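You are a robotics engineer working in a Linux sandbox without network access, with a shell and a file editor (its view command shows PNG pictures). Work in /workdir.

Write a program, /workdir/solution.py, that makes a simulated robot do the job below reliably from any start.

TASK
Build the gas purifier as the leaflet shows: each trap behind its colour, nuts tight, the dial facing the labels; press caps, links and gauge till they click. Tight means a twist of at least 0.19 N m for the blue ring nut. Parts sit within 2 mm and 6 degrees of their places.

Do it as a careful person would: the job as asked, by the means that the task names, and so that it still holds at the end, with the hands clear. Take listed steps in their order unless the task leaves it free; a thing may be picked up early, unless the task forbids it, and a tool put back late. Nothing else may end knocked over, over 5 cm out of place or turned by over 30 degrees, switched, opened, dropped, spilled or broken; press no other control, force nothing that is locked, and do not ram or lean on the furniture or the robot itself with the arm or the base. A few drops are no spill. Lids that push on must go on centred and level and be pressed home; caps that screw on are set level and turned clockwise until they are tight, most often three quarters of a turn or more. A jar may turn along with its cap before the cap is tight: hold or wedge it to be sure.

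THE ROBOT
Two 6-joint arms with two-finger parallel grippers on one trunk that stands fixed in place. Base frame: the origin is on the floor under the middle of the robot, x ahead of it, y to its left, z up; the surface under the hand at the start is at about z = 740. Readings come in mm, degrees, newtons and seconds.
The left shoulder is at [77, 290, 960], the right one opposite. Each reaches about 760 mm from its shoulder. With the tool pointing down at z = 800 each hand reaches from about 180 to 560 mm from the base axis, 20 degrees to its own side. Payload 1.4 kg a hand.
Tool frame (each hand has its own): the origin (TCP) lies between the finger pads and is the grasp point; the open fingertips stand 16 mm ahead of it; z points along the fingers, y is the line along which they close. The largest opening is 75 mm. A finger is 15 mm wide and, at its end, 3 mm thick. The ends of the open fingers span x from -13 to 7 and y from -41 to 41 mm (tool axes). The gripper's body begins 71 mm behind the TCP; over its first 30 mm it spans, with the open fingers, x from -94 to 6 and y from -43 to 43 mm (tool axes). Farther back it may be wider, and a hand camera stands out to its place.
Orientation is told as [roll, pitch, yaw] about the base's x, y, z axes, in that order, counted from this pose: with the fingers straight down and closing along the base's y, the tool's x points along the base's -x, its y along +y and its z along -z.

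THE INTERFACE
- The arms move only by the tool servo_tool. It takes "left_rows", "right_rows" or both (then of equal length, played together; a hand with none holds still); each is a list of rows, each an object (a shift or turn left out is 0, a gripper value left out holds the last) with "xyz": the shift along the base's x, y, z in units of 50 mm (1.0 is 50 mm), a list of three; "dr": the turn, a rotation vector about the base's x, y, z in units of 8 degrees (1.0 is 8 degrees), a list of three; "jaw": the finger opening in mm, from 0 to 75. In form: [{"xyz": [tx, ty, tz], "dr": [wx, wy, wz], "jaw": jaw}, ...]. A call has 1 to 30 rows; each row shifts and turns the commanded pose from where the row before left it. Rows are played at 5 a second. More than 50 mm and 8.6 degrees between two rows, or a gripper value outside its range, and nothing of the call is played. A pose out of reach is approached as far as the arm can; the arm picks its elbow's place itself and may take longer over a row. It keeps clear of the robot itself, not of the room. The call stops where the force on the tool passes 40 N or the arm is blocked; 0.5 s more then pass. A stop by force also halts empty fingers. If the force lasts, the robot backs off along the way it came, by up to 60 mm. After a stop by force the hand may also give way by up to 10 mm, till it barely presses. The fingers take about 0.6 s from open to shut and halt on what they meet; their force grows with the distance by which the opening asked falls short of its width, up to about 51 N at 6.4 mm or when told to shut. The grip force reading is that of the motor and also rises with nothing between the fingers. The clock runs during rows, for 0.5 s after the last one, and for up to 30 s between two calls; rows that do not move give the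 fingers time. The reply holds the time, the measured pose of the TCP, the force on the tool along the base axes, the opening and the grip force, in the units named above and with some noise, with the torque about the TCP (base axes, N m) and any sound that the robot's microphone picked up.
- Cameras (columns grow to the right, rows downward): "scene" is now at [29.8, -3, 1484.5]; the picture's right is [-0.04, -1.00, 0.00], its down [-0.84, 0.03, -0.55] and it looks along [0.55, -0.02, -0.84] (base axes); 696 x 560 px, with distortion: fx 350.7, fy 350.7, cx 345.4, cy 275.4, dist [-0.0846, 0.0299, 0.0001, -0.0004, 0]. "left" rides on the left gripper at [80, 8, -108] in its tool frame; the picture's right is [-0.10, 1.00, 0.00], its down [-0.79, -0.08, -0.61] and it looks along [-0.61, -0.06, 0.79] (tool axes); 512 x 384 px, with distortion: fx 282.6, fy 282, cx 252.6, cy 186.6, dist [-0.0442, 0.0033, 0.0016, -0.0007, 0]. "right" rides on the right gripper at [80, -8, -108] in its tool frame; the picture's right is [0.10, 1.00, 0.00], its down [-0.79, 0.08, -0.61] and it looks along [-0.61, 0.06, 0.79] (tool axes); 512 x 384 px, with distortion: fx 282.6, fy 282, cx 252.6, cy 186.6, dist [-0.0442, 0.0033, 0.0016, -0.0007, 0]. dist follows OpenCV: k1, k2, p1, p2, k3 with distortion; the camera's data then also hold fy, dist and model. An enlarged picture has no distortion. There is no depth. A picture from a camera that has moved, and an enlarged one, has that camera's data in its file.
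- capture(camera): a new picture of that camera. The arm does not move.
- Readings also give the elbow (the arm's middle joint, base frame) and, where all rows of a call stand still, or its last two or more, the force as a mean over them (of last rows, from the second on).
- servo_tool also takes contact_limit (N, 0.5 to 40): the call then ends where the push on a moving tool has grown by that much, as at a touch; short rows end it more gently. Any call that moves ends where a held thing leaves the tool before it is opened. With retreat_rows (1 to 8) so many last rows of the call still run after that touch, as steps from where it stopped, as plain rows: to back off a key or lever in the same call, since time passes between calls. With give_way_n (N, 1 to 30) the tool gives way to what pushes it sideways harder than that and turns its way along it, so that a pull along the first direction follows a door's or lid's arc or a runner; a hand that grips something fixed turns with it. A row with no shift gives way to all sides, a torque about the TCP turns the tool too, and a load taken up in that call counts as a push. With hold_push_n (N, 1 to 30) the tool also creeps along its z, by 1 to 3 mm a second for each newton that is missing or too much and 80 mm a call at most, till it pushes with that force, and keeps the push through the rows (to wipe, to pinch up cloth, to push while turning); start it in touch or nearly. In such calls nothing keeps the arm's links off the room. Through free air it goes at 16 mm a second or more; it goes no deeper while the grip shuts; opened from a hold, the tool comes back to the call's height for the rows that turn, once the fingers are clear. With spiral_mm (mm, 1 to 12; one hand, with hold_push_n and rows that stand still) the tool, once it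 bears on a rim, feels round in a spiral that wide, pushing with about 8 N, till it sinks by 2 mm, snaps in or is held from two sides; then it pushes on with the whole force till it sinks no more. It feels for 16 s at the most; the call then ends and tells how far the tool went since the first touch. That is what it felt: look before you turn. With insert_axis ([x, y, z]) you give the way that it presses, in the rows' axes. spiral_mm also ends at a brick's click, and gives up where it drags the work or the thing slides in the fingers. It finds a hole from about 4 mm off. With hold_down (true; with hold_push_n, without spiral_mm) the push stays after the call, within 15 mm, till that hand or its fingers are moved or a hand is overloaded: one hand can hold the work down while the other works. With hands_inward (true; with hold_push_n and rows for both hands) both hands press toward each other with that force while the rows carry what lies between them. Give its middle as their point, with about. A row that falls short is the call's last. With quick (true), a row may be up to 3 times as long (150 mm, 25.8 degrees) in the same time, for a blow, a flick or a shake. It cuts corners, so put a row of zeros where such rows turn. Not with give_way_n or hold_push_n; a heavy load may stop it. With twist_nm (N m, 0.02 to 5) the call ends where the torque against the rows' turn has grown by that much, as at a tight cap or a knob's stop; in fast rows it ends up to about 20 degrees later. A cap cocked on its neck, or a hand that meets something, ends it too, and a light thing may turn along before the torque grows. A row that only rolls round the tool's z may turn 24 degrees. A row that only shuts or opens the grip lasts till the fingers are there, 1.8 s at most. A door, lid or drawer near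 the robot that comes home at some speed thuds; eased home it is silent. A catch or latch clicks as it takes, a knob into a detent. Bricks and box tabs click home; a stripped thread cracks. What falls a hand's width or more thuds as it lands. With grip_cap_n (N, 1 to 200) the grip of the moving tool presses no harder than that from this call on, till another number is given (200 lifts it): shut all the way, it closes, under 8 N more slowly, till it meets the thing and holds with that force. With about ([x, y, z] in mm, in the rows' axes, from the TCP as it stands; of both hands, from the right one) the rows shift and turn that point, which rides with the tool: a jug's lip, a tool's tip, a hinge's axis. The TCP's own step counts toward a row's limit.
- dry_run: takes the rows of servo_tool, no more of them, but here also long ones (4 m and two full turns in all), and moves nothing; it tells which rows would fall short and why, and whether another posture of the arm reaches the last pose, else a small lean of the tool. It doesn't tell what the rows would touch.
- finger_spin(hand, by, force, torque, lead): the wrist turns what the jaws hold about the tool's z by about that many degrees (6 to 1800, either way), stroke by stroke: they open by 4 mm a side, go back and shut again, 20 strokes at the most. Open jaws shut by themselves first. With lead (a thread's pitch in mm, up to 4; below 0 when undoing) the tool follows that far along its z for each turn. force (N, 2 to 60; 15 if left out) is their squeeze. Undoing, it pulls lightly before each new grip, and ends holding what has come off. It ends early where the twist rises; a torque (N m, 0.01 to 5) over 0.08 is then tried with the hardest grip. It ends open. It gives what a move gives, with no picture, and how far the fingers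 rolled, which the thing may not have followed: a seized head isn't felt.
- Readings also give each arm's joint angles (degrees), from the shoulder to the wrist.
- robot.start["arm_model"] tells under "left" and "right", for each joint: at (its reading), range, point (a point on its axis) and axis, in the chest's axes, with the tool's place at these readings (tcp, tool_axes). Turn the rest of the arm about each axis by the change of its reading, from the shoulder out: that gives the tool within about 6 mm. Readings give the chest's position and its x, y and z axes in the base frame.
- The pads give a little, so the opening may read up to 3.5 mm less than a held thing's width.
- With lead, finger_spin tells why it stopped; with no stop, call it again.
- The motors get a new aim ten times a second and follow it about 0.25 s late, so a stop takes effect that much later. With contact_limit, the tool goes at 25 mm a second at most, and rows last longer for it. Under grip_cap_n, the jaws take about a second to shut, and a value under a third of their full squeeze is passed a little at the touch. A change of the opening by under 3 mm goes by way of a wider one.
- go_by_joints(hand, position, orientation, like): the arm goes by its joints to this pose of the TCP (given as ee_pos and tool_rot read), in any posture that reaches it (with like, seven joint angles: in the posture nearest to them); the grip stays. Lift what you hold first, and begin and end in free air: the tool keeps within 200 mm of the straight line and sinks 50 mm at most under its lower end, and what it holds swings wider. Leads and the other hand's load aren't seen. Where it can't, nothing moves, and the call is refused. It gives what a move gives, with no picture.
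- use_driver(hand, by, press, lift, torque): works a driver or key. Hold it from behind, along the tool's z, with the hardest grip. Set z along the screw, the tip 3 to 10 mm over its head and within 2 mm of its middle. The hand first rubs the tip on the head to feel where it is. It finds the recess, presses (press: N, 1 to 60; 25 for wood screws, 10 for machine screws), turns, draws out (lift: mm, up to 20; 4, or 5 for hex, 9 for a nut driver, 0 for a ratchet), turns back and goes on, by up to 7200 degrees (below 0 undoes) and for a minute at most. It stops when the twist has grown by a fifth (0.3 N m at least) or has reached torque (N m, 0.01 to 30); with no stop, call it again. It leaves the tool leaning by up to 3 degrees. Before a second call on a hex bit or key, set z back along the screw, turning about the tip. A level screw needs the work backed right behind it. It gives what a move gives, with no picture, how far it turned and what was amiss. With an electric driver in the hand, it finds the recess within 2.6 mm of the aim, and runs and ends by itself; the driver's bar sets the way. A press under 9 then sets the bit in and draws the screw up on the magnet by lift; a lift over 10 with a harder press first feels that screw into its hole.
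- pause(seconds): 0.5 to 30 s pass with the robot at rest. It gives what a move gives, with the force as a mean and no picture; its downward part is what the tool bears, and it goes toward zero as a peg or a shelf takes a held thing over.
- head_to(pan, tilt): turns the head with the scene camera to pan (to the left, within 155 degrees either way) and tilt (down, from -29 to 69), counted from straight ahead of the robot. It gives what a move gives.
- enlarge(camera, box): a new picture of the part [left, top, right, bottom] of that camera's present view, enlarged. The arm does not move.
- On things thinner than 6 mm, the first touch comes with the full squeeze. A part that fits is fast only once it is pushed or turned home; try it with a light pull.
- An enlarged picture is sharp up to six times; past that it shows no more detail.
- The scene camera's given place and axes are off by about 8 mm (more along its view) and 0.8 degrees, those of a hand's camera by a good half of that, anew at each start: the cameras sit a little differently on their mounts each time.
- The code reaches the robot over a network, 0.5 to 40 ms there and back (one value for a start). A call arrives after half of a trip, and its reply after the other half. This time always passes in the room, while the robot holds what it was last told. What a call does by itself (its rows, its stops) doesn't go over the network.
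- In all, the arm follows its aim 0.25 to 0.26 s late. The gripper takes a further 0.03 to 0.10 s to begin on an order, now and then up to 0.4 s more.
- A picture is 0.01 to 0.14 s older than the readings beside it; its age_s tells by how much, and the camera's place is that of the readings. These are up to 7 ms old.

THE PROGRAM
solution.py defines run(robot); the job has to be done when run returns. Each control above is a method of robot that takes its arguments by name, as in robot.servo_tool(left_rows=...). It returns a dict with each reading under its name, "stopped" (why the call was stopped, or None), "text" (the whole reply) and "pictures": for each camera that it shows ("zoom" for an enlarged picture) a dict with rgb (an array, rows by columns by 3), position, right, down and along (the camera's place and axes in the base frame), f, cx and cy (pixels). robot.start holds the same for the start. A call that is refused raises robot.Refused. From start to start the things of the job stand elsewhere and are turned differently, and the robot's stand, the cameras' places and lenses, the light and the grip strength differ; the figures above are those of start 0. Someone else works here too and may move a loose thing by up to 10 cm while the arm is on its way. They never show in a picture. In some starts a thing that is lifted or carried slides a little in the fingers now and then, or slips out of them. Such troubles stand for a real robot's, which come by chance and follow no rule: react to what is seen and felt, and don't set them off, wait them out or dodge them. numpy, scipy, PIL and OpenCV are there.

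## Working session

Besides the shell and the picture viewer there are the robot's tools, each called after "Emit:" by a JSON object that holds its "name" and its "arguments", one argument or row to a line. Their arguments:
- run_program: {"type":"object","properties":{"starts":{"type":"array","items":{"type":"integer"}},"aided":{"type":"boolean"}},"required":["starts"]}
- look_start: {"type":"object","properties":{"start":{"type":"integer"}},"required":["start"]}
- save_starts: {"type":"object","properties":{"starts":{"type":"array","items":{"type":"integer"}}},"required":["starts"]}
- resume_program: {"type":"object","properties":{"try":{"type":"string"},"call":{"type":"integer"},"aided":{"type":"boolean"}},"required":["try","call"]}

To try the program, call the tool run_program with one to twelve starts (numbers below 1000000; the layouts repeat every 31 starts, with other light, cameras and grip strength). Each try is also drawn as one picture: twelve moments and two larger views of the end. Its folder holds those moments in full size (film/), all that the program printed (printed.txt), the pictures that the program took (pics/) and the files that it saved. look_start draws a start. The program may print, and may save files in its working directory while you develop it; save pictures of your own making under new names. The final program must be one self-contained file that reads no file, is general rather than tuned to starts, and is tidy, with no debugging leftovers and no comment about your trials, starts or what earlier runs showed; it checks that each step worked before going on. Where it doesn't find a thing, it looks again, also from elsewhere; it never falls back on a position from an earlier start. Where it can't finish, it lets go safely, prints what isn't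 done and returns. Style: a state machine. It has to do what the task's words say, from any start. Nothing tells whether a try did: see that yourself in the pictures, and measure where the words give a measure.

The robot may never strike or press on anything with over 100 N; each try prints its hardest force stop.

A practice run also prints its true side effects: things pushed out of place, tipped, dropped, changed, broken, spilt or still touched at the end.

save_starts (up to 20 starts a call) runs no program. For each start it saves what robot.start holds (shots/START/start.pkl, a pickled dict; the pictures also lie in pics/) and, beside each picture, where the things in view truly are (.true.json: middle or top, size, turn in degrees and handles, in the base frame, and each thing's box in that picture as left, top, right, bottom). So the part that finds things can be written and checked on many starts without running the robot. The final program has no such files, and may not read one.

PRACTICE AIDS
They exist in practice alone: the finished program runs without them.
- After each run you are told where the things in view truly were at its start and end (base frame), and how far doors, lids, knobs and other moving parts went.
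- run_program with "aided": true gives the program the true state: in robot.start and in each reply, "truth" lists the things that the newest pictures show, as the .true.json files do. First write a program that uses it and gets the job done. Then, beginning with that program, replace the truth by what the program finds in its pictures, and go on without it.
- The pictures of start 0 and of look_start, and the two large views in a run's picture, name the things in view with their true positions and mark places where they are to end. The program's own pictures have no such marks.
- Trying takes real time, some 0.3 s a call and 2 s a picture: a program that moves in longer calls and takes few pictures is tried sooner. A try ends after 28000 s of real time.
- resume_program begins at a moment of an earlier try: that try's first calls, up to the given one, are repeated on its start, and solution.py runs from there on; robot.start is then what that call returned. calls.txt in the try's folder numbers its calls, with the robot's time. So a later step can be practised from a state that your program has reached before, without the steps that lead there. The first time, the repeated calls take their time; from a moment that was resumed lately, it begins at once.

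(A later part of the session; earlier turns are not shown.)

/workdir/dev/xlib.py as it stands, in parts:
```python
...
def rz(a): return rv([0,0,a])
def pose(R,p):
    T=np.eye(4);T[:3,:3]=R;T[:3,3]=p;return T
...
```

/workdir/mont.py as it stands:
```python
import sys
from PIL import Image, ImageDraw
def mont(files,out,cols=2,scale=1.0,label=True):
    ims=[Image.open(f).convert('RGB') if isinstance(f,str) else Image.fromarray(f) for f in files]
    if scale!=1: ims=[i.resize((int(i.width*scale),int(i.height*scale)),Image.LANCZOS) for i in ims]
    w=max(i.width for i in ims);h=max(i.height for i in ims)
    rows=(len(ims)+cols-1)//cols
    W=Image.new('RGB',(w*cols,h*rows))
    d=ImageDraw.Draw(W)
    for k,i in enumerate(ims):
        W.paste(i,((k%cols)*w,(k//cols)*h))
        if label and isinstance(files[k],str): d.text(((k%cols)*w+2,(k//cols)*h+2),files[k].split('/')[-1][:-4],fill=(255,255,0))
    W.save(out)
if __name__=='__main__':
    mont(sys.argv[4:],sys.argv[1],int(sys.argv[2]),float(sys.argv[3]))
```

View /workdir/pics/a.png

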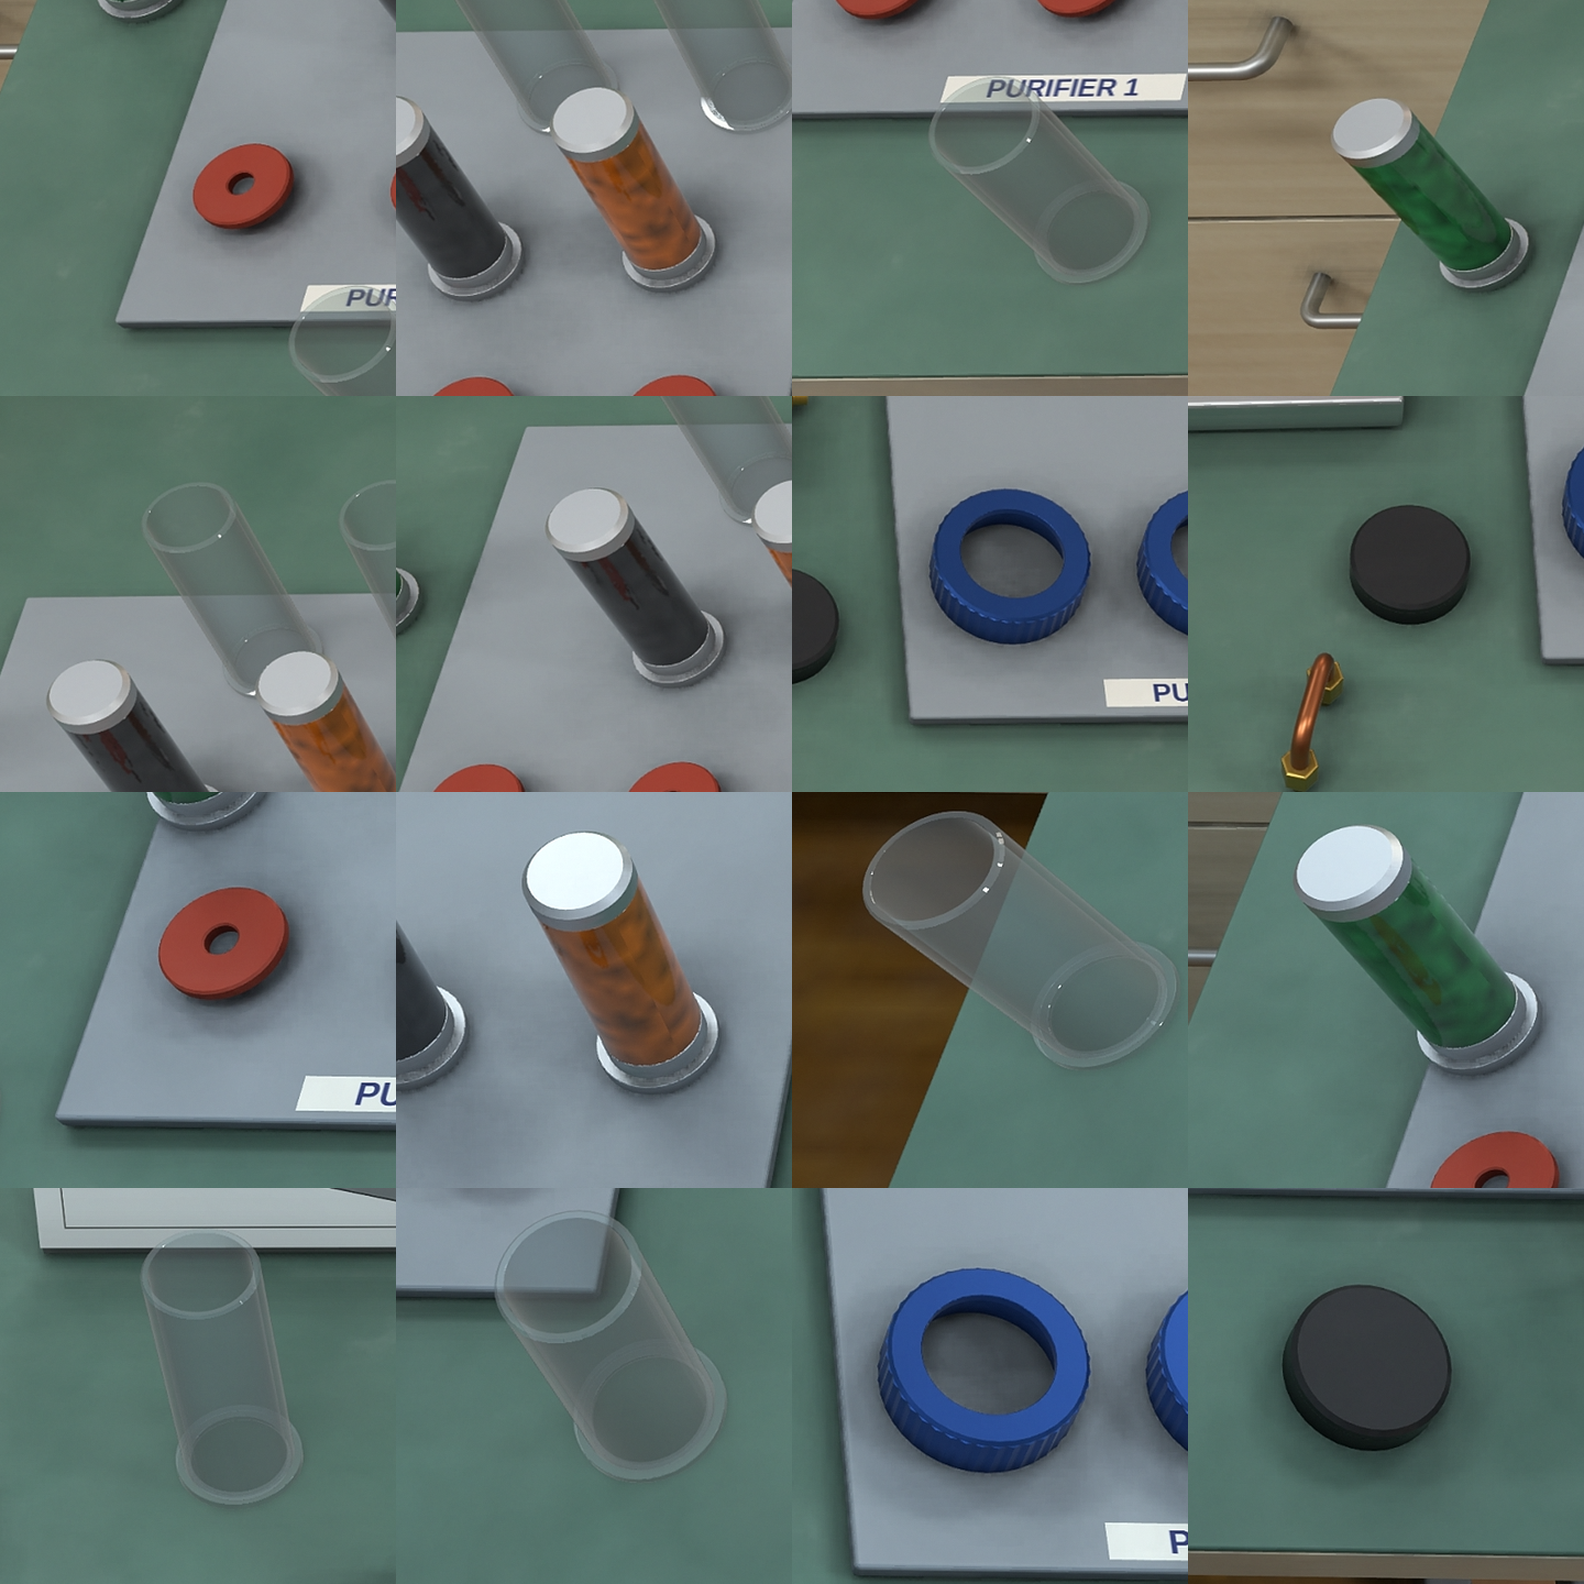

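```bash
cd /workdir; python3 - <<'EOF'
import pickle,sys,cv2
sys.path.insert(0,'dev')
from xlib import *
from mont import mont
out=[]
for run in ('006_start1','006_start9'):
    rec,pics=pickle.load(open(f'runs/{run}/data.pkl','rb'))
    p=pics[1];t=p['truth'][0];T=pose(rz(np.radians(t['yaw'])),t['centre'][:2]+[740])
    u,v=np.meshgrid(np.arange(-160,160,.25),np.arange(80,-80,-.25))
    P=np.stack([u,v,u*0+20],-1)@T[:3,:3].T+T[:3,3]-p['position']
    z=P@p['along'];im=cv2.remap(p['rgb'],(p['cx']+p['f']*(P@p['right'])/z).astype('f4'),(p['cy']+p['f']*(P@p['down'])/z).astype('f4'),cv2.INTER_CUBIC)
    for g in range(-160,160,10):
        im[::4,(g+160)*4]=(255,255,0) if g%50==0 else (0,255,255)
    for g in range(-70,81,10): im[(80-g)*4,::4]=(255,255,0) if g%50==0 else (0,255,255)
    out.append(im)
mont(out,'pics/a.png',1,1)
cal=[p['rgb'] for p in pics if p['tag']=='cal']
mont(cal[1:37:6],'pics/b.png',3,1)
EOF
```

```text
(no output)
```

View /workdir/pics/a.png

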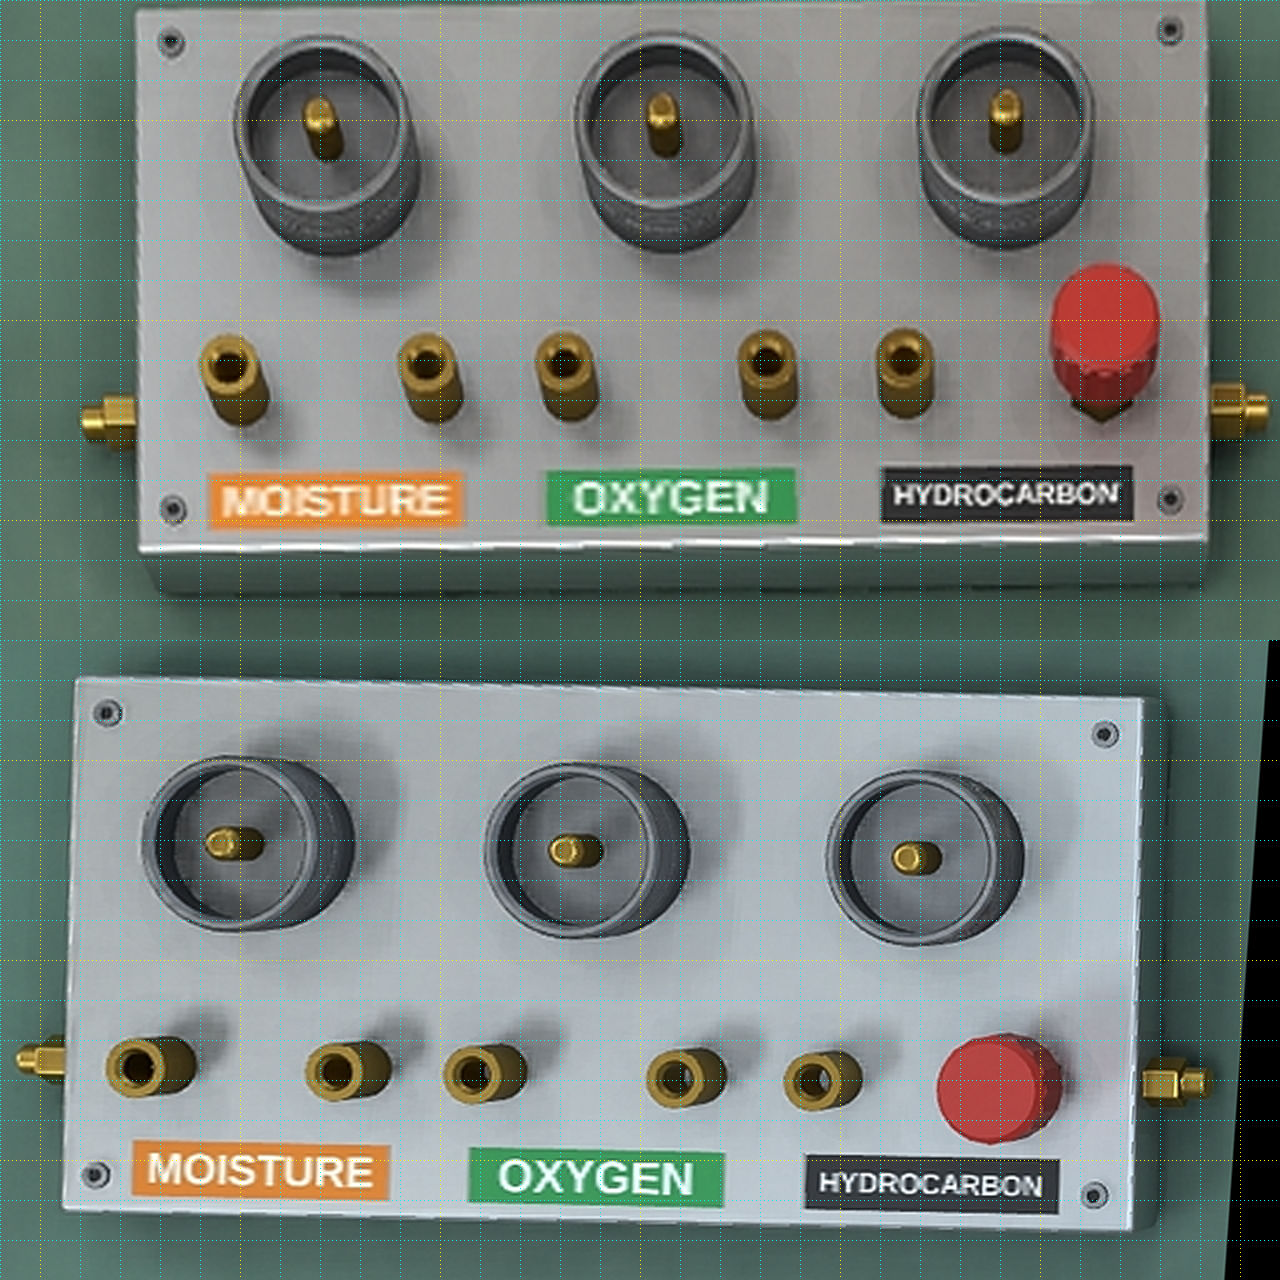

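View /workdir/pics/b.png

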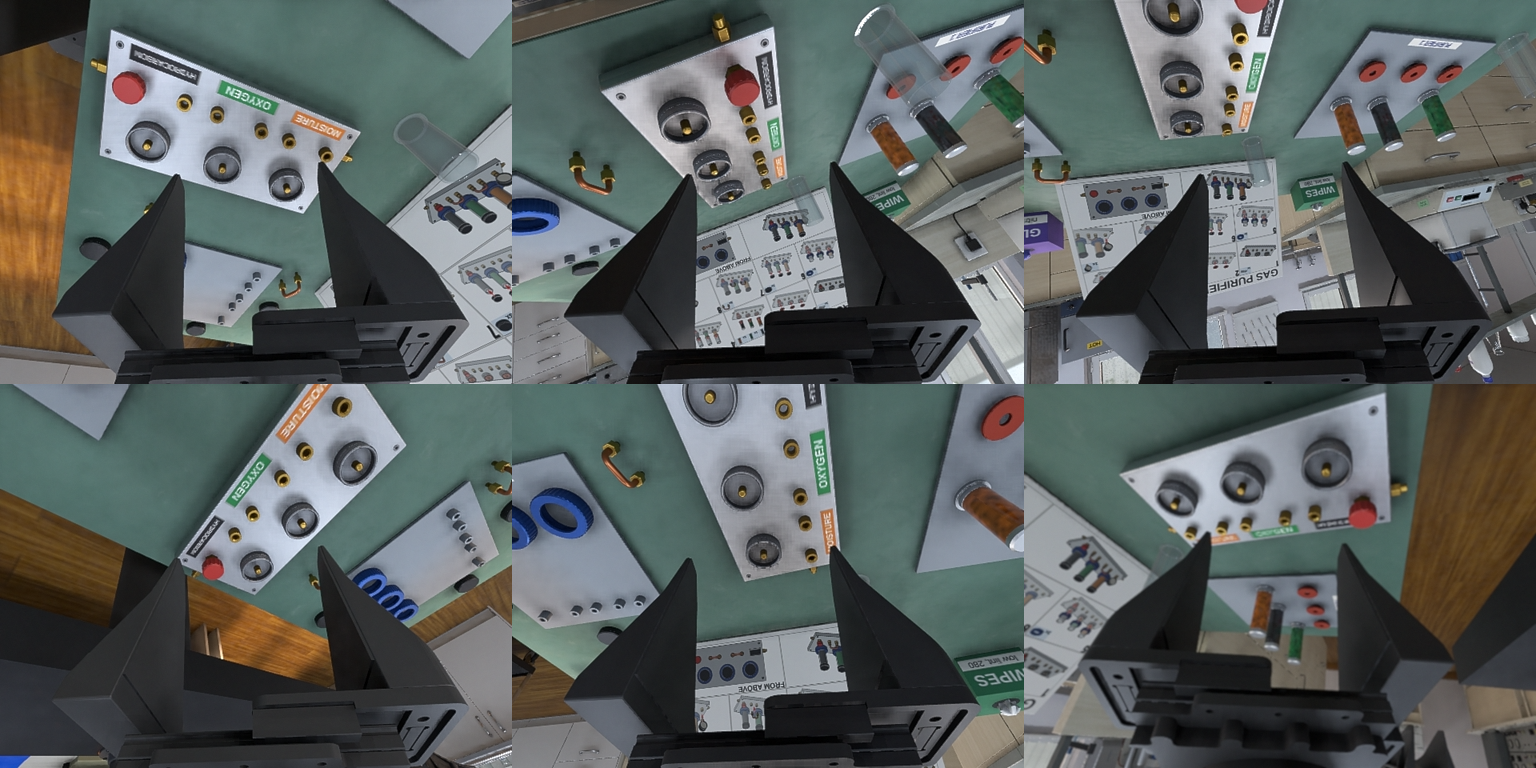

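```bash
cd /workdir; cat > src/10_geometry.py <<'EOF'
import cv2
import numpy as np
from scipy.spatial import ConvexHull
from scipy.spatial.transform import Rotation

# ---------------------------------------------------------------- geometry

EX, EY, EZ = np.eye(3)
DEG = np.pi / 180
norm = np.linalg.norm


def unit(v):
    v = np.asarray(v, float)
    return v / np.maximum(norm(v, axis=-1, keepdims=True), 1e-12)


def turn(vector):
    """Rotation matrix of a rotation vector."""
    return cv2.Rodrigues(np.asarray(vector, float))[0]


def turn_of(R):
    """Rotation vector of a rotation matrix."""
    return Rotation.from_matrix(R).as_rotvec()


def swing(a, b):
    """The smallest rotation that takes direction a to direction b."""
    a, b = unit(a), unit(b)
    axis = np.cross(a, b)
    if norm(axis) < 1e-9 and a @ b < 0:
        return turn(np.pi * unit(np.cross(a, EX if abs(a[0]) < 0.9 else EY)))
    return turn(unit(axis) * np.arctan2(norm(axis), a @ b))


def angle_between(a, b):
    return np.arccos(np.clip(unit(a) @ unit(b), -1, 1))


def wrap(angle):
    return (angle + np.pi) % (2 * np.pi) - np.pi


def pose(R=np.eye(3), p=(0, 0, 0)):
    T = np.eye(4)
    T[:3, :3], T[:3, 3] = R, p
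    return T


def shift(x, y=None, z=None):
    return pose(p=x if y is None else (x, y, z))


def spin(axis, angle):
    return pose(turn(np.asarray(axis) * angle))


def about(point, R):
    """The motion that turns by R about a point."""
    return pose(R, point - R @ point)


def inverse(T):
    return pose(T[:3, :3].T, -T[:3, :3].T @ T[:3, 3])


def carry(T, points):
    return np.asarray(points, float) @ T[:3, :3].T + T[:3, 3]


def heading(v):
    return np.arctan2(v[1], v[0])

EOF
cat > src/20_shape.py <<'EOF'

# ---------------------------------------------------------------- shapes

class Shape:
    """The visible edges and the solids of a rigid thing, in its own frame."""

    def __init__(self, clear=False):
        self.clear = clear
        self.points, self.tangents = np.zeros((0, 3)), np.zeros((0, 3))
        self.spine = np.zeros((0, 7))
        self.tubes = np.zeros((0, 9))
        self.hulls = []

    def edge(self, points, tangents):
        self.points = np.vstack([self.points, points])
        self.tangents = np.vstack([self.tangents, np.broadcast_to(tangents, np.shape(points))])

    def ring(self, radius, z, at=np.eye(4)):
        count = int(14.01 + 2 * radius)
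        a = np.arange(count) * 2 * np.pi / count
        radial = np.c_[np.cos(a), np.sin(a), 0 * a]
        self.edge(carry(at, radius * radial + z * EZ), np.cross(EZ, radial) @ at[:3, :3].T)

    def line(self, a, b, step=3.0):
        a, b = np.asarray(a, float), np.asarray(b, float)
        count = max(2, int(norm(b - a) / step + 0.47))
        self.edge(a + np.outer((np.arange(count) + 0.5) / count, b - a), unit(b - a))

    def loop(self, corners, step=3.0):
        for a, b in zip(corners, np.roll(corners, -1, axis=0)):
            self.line(a, b, step)

    def flank(self, a, b, radius, step=2.5):
        """The two outlines of a cylinder, which depend on where it is seen from."""
        a, b = np.asarray(a, float), np.asarray(b, float)
        count = max(1, int(norm(b - a) / step + 0.47))
        rows = [[*(a + (i + 0.5) / count * (b - a)), *unit(b - a), radius] for i in range(count)]
        self.spine = np.vstack([self.spine, rows])

    def tube(self, a, b, radius, bore=0.0):
        a, b = np.asarray(a, float), np.asarray(b, float)
        self.tubes = np.vstack([self.tubes, [*a, *unit(b - a), norm(b - a), radius, bore]])

    def hull(self, corners):
        self.hulls.append(np.unique(ConvexHull(corners).equations.round(5), axis=0))

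    def turned(self, rings, flanks, tubes, at=np.eye(4)):
        """A turned piece: rings (r, z), flanks (r, z0, z1) and solids (r, bore, z0, z1)."""
        for radius, z in rings:
            self.ring(radius, z, at)
        for radius, z0, z1 in flanks:
            self.flank(carry(at, z0 * EZ), carry(at, z1 * EZ), radius)
        for radius, bore, z0, z1 in tubes:
            self.tube(carry(at, z0 * EZ), carry(at, z1 * EZ), radius, bore)
        return self

    def outline(self, eye):
        """Points and tangents of all edges as seen from eye, hidden ones included."""
        centre, axis, radius = self.spine[:, :3], self.spine[:, 3:6], self.spine[:, 6:]
        out = eye - centre
        out -= axis * np.sum(out * axis, 1, keepdims=True)
        near = np.minimum(radius / np.maximum(norm(out, axis=1, keepdims=True), 1e-6), 1)
        out = unit(out)
        middle, aside = centre + radius * near * out, radius * np.sqrt(1 - near ** 2) * np.cross(axis, out)
        return (np.vstack([self.points, middle + aside, middle - aside]),
                np.vstack([self.tangents, axis, axis]))

    def hides(self, points, eye, grown=-0.15):
        """Which points have one of the solids between them and eye."""
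        hidden = np.zeros(len(points), bool)
        if self.clear:
            return hidden
        rays = eye - points
        if len(self.tubes):
            foot, axis = self.tubes[:, :3], self.tubes[:, 3:6]
            length, radius, bore = self.tubes[:, 6:].T
            z0, dz = points @ axis.T - np.sum(foot * axis, 1), rays @ axis.T + 1e-9
            a = np.sum(rays ** 2, 1)[:, None] - dz ** 2 + 1e-6
            b = np.sum(points * rays, 1)[:, None] - rays @ foot.T - z0 * dz
            c = np.sum(points ** 2, 1)[:, None] - 2 * points @ foot.T + np.sum(foot ** 2, 1) - z0 ** 2
            ends = (-grown - z0) / dz, (length + grown - z0) / dz
            first, last = np.maximum(np.minimum(*ends), 0), np.minimum(np.maximum(*ends), 1)

            def run_inside(r):
                half = np.sqrt(np.maximum(b * b - a * (c - r * r), 0))
                return np.maximum(np.minimum((half - b) / a, last) - np.maximum((-half - b) / a, first), 0)

            hollow = np.where(bore > 0, np.maximum(bore - grown, 0), 0)
            hidden |= (run_inside(radius + grown) - run_inside(hollow) > 1e-5).any(1)
        for planes in self.hulls:
            rate = rays @ planes[:, :3].T + 1e-9
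            cross = (grown - points @ planes[:, :3].T - planes[:, 3]) / rate
            hidden |= (np.where(rate < 0, cross, 0).max(1, initial=0)
                       < np.where(rate > 0, cross, 1).min(1, initial=1))
        return hidden


def rectangle(x, y, half_x, half_y, z):
    return np.array([[x + i * half_x, y + j * half_y, z] for i, j in ((-1, -1), (1, -1), (1, 1), (-1, 1))])


def block(low, high):
    return np.array([[x, y, z] for x in (low[0], high[0]) for y in (low[1], high[1]) for z in (low[2], high[2])],
                    float)

EOF
cat > src/30_view.py <<'EOF'

# ---------------------------------------------------------------- pictures and edge fitting

class View:
    """An undistorted picture with the pose of its camera (x right, y down, z along the view)."""

    def __init__(self, picture):
        self.rgb = np.ascontiguousarray(picture["rgb"], np.uint8)
        axes = np.c_[picture["right"], picture["down"], picture["along"]]
        self.given = pose(Rotation.from_matrix(axes).as_matrix(), picture["position"])
        self.pose = self.given
        self.f, self.centre = picture["f"], np.array([picture["cx"], picture["cy"]])
        self.size = np.array(self.rgb.shape[1::-1])
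        self.screens = []
        self._tensor = None

    @property
    def eye(self):
        return self.pose[:3, 3]

    @property
    def tensor(self):
        """Products of the colour gradients, from which the contrast across any direction follows."""
        if self._tensor is None:
            image = cv2.GaussianBlur(self.rgb.astype(np.float32), (0, 0), 0.8)
            gx = cv2.Scharr(image, -1, 1, 0, scale=1 / 32)
            gy = cv2.Scharr(image, -1, 0, 1, scale=1 / 32)
            total = np.ones((1, 3), np.float32)
            self._tensor = cv2.merge([cv2.transform(g, total) for g in (gx * gx, gx * gy, gy * gy)])
            self.grain = float(np.sqrt(np.percentile(self._tensor[::4, ::4, 0] + self._tensor[::4, ::4, 2], 40)))
        return self._tensor

    def project(self, points):
        local = carry(inverse(self.pose), points)
        return self.centre + self.f * local[..., :2] / np.maximum(local[..., 2:], 1e-3)

    def shows(self, points, border=3):
        pixels = self.project(points)
        return ((pixels > border) & (pixels < self.size - 1 - border)).all(-1)

    def rays(self, pixels):
        flat = (np.asarray(pixels, float) - self.centre) / self.f
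        return unit(np.concatenate([flat, np.ones_like(flat[..., :1])], -1) @ self.pose[:3, :3].T)

    def on_level(self, pixels, z):
        rays = self.rays(pixels)
        return self.eye + rays * (z - self.eye[2]) / rays[..., 2:]

    def normals(self, points, tangents):
        pixels = self.project(points)
        along = unit(self.project(points + 0.05 * tangents) - pixels)
        return pixels, np.c_[-along[:, 1], along[:, 0]]

    def edges_near(self, pixels, normals, reach, keep=5):
        """Offsets and strengths (0 to 1) of the edges that cross each normal within reach pixels."""
        steps = np.arange(-reach - 1, reach + 2)
        spots = (pixels[:, None] + steps[None, :, None] * normals[:, None]).astype(np.float32)
        xx, xy, yy = np.moveaxis(cv2.remap(self.tensor, spots, None, cv2.INTER_LINEAR), 2, 0)
        nx, ny = normals[:, :1], normals[:, 1:]
        across = nx * nx * xx + 2 * nx * ny * xy + ny * ny * yy
        contrast = np.sqrt(np.maximum(across, 0))
        before, here, after = contrast[:, :-2], contrast[:, 1:-1], contrast[:, 2:]
        facing = np.clip(1 - 5 * (1 - across / (xx + yy + 1e-6)), 0, 1)[:, 1:-1]
        strength = ((here > before) & (here >= after)) * facing * here ** 2 / (here ** 2 + (1 + 2 * self.grain) ** 2)
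        offset = steps[1:-1] + 0.5 * (after - before) / np.maximum(2 * here - before - after, 1e-6) * (strength > 0)
        best = np.argsort(-strength * (1 - 0.5 * np.abs(offset) / (reach + 1)), 1)[:, :keep]
        return np.take_along_axis(offset, best, 1), np.take_along_axis(strength, best, 1)

    def best_shifts(self, pixels, normals, reach, count=1):
        """Picture shifts within reach pixels at which the given edges meet most edges of the picture."""
        cell = 2 if reach < 40 else 3
        xx, xy, yy = cv2.split(self.tensor)
        scale = xx + yy + (2 + 3 * self.grain) ** 2
        field = cv2.resize(cv2.merge([(xx - yy) / scale, 2 * xy / scale]), None, fx=1 / cell, fy=1 / cell,
                           interpolation=cv2.INTER_AREA)
        stencil = np.zeros_like(field)
        col, row = np.clip((pixels + 0.5) // cell, 0, np.array(field.shape[1::-1]) - 1).astype(int).T
        nx, ny = normals.T
        np.add.at(stencil, (row, col), np.c_[nx * nx - ny * ny, 2 * nx * ny])
        pad = int(reach / cell) + 1
        field = cv2.copyMakeBorder(field, pad, pad, pad, pad, cv2.BORDER_CONSTANT)
        score = cv2.GaussianBlur(cv2.matchTemplate(field, stencil, cv2.TM_CCORR), (0, 0), 1.0)
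        rows, cols = np.nonzero(score == cv2.dilate(score, np.ones((5, 5))))
        order = np.argsort(-score[rows, cols])[:count]
        return (np.c_[cols[order], rows[order]] - pad) * float(cell)


def visible_edges(view, bodies, screens=()):
    """Edge points and tangents of (shape, pose) bodies that neither they nor the screens hide."""
    points, tangents = [np.zeros((0, 3))], [np.zeros((0, 3))]
    for shape, T in bodies:
        P, D = shape.outline(carry(inverse(T), view.eye))
        P = carry(T, P)
        seen = view.shows(P)
        points.append(P[seen])
        tangents.append(D[seen] @ T[:3, :3].T)
    points, tangents = np.vstack(points), np.vstack(tangents)
    for group, grown in ((bodies, -0.15), (screens, 0.3), (view.screens, 1.5)):
        for shape, T in group:
            back = inverse(T)
            seen = ~shape.hides(carry(back, points), carry(back, view.eye), grown)
            points, tangents = points[seen], tangents[seen]
    return points, tangents


def belief(mm, degrees, axes=np.eye(3)):
    """Information matrix of a pose that is known to so many mm and degrees along the given axes."""
    spread = np.r_[np.broadcast_to(mm, 3), np.broadcast_to(degrees, 3) * DEG]
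    frame = np.kron(np.eye(2), axes)
    return frame @ np.diag(spread ** -2.0) @ frame.T


class Fit:
    """A rigid motion that lays model edges on picture edges, with the share of edges that it meets."""

    def __init__(self, motion, score, count, information):
        self.motion, self.score, self.count, self.information = motion, score, count, information


def align(sightings, pivot, prior, start=np.eye(4), widths=(6, 3, 1.5, 0.8)):
    """Moves edges (view, points, tangents) rigidly onto the pictures' edges, from coarse to fine."""
    motion, information, met = start, prior, np.zeros(0)
    sightings = [s for s in sightings if len(s[1])]
    if not sightings:
        return Fit(motion, 0.0, 0, prior)
    for width in widths:
        found = []
        for view, points, tangents in sightings:
            pixels, normals = view.normals(carry(motion, points), tangents @ motion[:3, :3].T)
            found.append((pixels, normals, *view.edges_near(pixels, normals, int(2.5 * width + 1.5))))
        for _ in range(4):
            centre = carry(motion, pivot)
            information = prior.copy()
            pull = -prior @ np.r_[centre - pivot, turn_of(motion[:3, :3])]
            met = []
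            for (view, points, _), (pixels, normals, offset, strength) in zip(sightings, found):
                moved = carry(motion, points)
                local = carry(inverse(view.pose), moved)
                flat = local[:, :2] / local[:, 2:]
                miss = offset - np.sum((view.centre + view.f * flat - pixels) * normals, 1)[:, None]
                likely = strength * np.exp(-0.5 * (miss / width) ** 2)
                total = likely.sum(1)
                error = np.sum(likely * miss, 1) / (total + 1e-9)
                weight = total / (total + 0.25) / (1.5 * width) ** 2
                slope = (np.c_[normals, -np.sum(normals * flat, 1)] * view.f / local[:, 2:]) @ view.pose[:3, :3].T
                J = np.c_[slope, np.cross(moved - centre, slope)]
                information += (J * weight[:, None]).T @ J
                pull += J.T @ (weight * error)
                met.append((strength * np.exp(-0.5 * (miss / max(width, 1.2)) ** 2)).max(1))
            step = np.linalg.solve(information, pull)
            motion = shift(step[:3]) @ about(centre, turn(step[3:])) @ motion
    met = np.concatenate(met)
    return Fit(motion, float(met.mean()), len(met), information)

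EOF
cat > dev/lib.py <<'EOF'
import glob,pickle,sys,os
os.environ.setdefault('OMP_NUM_THREADS','1');os.environ.setdefault('OPENBLAS_NUM_THREADS','1')
sys.path.insert(0,'/workdir')
from mont import mont
for _f in sorted(glob.glob('/workdir/src/[0-9]*.py')): exec(compile(open(_f).read(),_f,'exec'))
np.set_printoptions(precision=2,suppress=True,linewidth=200)
def draw(view,pts,col=(255,255,0),im=None,k=2):
    if im is None: im=cv2.resize(view.rgb,None,fx=k,fy=k,interpolation=cv2.INTER_CUBIC)
    if len(pts):
      for u,v in (view.project(pts)+.5)*k-.5:
        if abs(u)<5000 and abs(v)<5000: cv2.circle(im,(int(u*16),int(v*16)),12,col,-1,cv2.LINE_AA,4)
    return im
def load(run): return pickle.load(open(f'/workdir/runs/{run}/data.pkl','rb'))
def adjust(build,par,obs,free,iters=5,width=1.0,prior=1.0):
    """shape bundle adjustment: obs = list of [view,T,info]"""
    p0=dict(par)
    for it in range(iters):
        S=build(par);Ss=[build({**par,k:par[k]+1e-4}) for k in free]
        H=np.eye(len(free))/prior**2;g=np.array([p0[k]-par[k] for k in free])/prior**2;sc=[]
        for o in obs:
            v,T,info=o
            F=align([(v,*visible_edges(v,[(S,T)]))],T[:3,3],info,widths=(1.5*width,width));T=o[1]=F.motion@T;sc.append(F.score)
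            eye=carry(inverse(T),v.eye);P,D=S.outline(eye)
            ok=v.shows(carry(T,P))&~S.hides(P,eye)
            for sh,Ts in v.screens: ok&=~sh.hides(carry(inverse(Ts)@T,P),carry(inverse(Ts),v.eye),1.5)
            dP=[(s.outline(eye)[0]-P)[ok]/1e-4@T[:3,:3].T for s in Ss]
            W=carry(T,P[ok]);px,n=v.normals(W,D[ok]@T[:3,:3].T);off,st=v.edges_near(px,n,int(3*width+1))
            li=st*np.exp(-.5*(off/width)**2);tot=li.sum(1);e=(li*off).sum(1)/(tot+1e-9);w=tot/(tot+.25)/(1.5*width)**2
            loc=carry(inverse(v.pose),W);fl=loc[:,:2]/loc[:,2:]
            sl=(np.c_[n,-(n*fl).sum(1)]*v.f/loc[:,2:])@v.pose[:3,:3].T
            A=np.c_[sl,np.cross(W-T[:3,3],sl)];B=np.array([(d*sl).sum(1) for d in dP]).T
            AA=(A*w[:,None]).T@A+info;AB=(A*w[:,None]).T@B;K=np.linalg.solve(AA,AB)
            H+=(B*w[:,None]).T@B-AB.T@K;g+=B.T@(w*e)-K.T@(A.T@(w*e))
        d=np.linalg.solve(H,g)
        for k,x in zip(free,d): par[k]+=x*1.3
    sd=np.sqrt(np.diag(np.linalg.inv(H)))
    print('score',np.mean(sc).round(3),' '.join(f'{k}={par[k]:.2f}({s:.2f})' for k,s in zip(free,sd)))
EOF
cat > dev/p1.py <<'EOF'
from lib import *
par=dict(hx=134,hy=67.5,top=20,sy=30,sro=21.5,sri=19,sz=36,sfl=26,pinr=4,pinz=39,py=-26,pr=7,pri=3.8,pz=32,p0=108,p1=59.5,p2=25.5,kr=13,kz=46,ly=-53.5,lhx=31.5,lhy=7,cx=126,cy=59,cr=3.5,sR=22)
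def build(p):
    g=type('o',(),p);S=Shape()
    S.loop(rectangle(0,0,g.hx,g.hy,g.top),8);S.hull(block((-g.hx,-g.hy,0),(g.hx,g.hy,g.top)))
    for x in (-85,0,85):
        S.turned([(g.sro,g.sz),(g.sri,g.sz),(g.sR,g.top),(g.sri,g.sfl)],[(g.sR,g.top,g.sz),(g.pinr,g.sfl,g.pinz-2)],[(g.sro,g.sri,g.sfl,g.sz),(g.sro,0,g.top,g.sfl),(g.pinr,0,g.sfl,g.pinz)],shift(x,g.sy,0))
        S.loop(rectangle(x,g.ly,g.lhx,g.lhy,g.top),4)
    for x in (-g.p0,-g.p1,-g.p2,g.p2,g.p1):
        S.turned([(g.pr,g.pz),(g.pri,g.pz),(g.pr,g.top)],[(g.pr,g.top,g.pz)],[(g.pr,0,g.top,g.pz)],shift(x,g.py,0))
    S.turned([(g.kr,g.kz)],[],[(13.5,0,32,g.kz),(9,0,20,32)],shift(g.p0,g.py,0))
    for c in rectangle(0,0,g.cx,g.cy,0): S.ring(g.cr,g.top,shift(c))
    return S
obs=[];ims=[];meta=[]
for run in ('006_start1','006_start9'):
    rec,pics=load(run);t=pics[1]['truth'][0];T0=pose(turn(EZ*t['yaw']*DEG),t['centre'][:2]+[740]);S=build(par)
    for i,p in enumerate(pics):
        if p['tag'] not in ('cal','plate'): continue
        v=View(p);P,D=visible_edges(v,[(S,T0)]);best=None
        for roll in (-3,0,3):
          M0=about(v.eye,turn(unit(P.mean(0)-v.eye)*roll*DEG))
          px,n=v.normals(carry(M0,P),D@M0[:3,:3].T);c=px.mean(0)
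          for s in v.best_shifts(px,n,45,2):
            M=about(v.eye,swing(v.rays(c),v.rays(c+s)))@M0
            F=align([(v,P,D)],v.eye,belief(15,5),M)
            if best is None or F.score>best.score: best=F
        print(f'{best.score:.2f}',end=' ')
        if best.score>.35: obs.append([v,best.motion@T0,belief(30,10)]);meta.append((run,i))
    del pics
print()
free=[k for k in par if k!='top' and k!='pinz']
adjust(build,par,obs,free,4,1.5);adjust(build,par,obs,free,5,.8)
pickle.dump([(m,o[1]) for m,o in zip(meta,obs)],open('/workdir/dev/plate_obs.pkl','wb'))
S=build(par)
mont([draw(o[0],visible_edges(o[0],[(S,o[1])])[0]) for o in (obs[0],obs[60],obs[75],obs[80])],'/workdir/pics/a.png',2,.75)
EOF
cd dev; time python3 p1.py
```

```text
0.65 0.54 0.53 0.49 0.54 0.54 0.50 0.54 0.59 0.51 0.51 0.48 0.60 0.54 0.58 0.49 0.53 0.56 0.56 0.53 0.55 0.55 0.57 0.50 0.43 0.51 0.49 0.54 0.55 0.53 0.60 0.56 0.51 0.54 0.48 0.48 0.51 0.52 0.55 0.56 0.55 0.61 0.50 0.58 0.55 0.53 0.53 0.55 0.52 0.55 0.53 0.49 0.51 0.62 0.59 0.60 0.55 0.51 0.56 0.58 0.66 0.50 0.63 0.47 0.54 0.44 0.62 0.56 0.65 0.59 0.50 0.59 0.61 0.61 0.56 0.57 0.66 0.60 0.60 0.63 0.51 0.49 0.47 0.53 0.48 0.49 0.45 0.53 0.52 0.55 0.48 0.50 0.52 0.50 0.51 0.49 0.53 0.51 0.44 0.46 0.53 0.52 0.45 0.63 0.54 0.47 
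score 0.644 hx=135.91(0.07) hy=68.43(0.06) sy=26.45(0.05) sro=20.20(0.03) sri=20.44(0.02) sz=33.89(0.05) sfl=25.14(0.06) pinr=4.08(0.07) py=-30.35(0.05) pr=6.80(0.02) pri=4.52(0.03) pz=31.00(0.05) p0=109.12(0.06) p1=59.69(0.04) p2=25.28(0.04) kr=13.03(0.05) kz=44.84(0.09) ly=-56.88(0.06) lhx=32.12(0.07) lhy=7.01(0.03) cx=126.95(0.08) cy=59.18(0.08) cr=3.27(0.05) sR=21.93(0.03)
score 0.636 hx=135.94(0.04) hy=68.45(0.03) sy=26.34(0.02) sro=20.31(0.02) sri=20.69(0.01) sz=33.61(0.02) sfl=25.08(0.03) pinr=4.10(0.03) py=-30.24(0.03) pr=7.07(0.01) pri=3.75(0.02) pz=31.15(0.03) p0=109.31(0.03) p1=59.72(0.02) p2=25.31(0.02) kr=13.17(0.03) kz=44.69(0.05) ly=-56.49(0.03) lhx=32.15(0.04) lhy=7.04(0.02) cx=126.70(0.04) cy=58.67(0.04) cr=3.05(0.02) sR=21.88(0.02)
real	0m21.557s
user	0m21.157s
sys	0m0.348s
```

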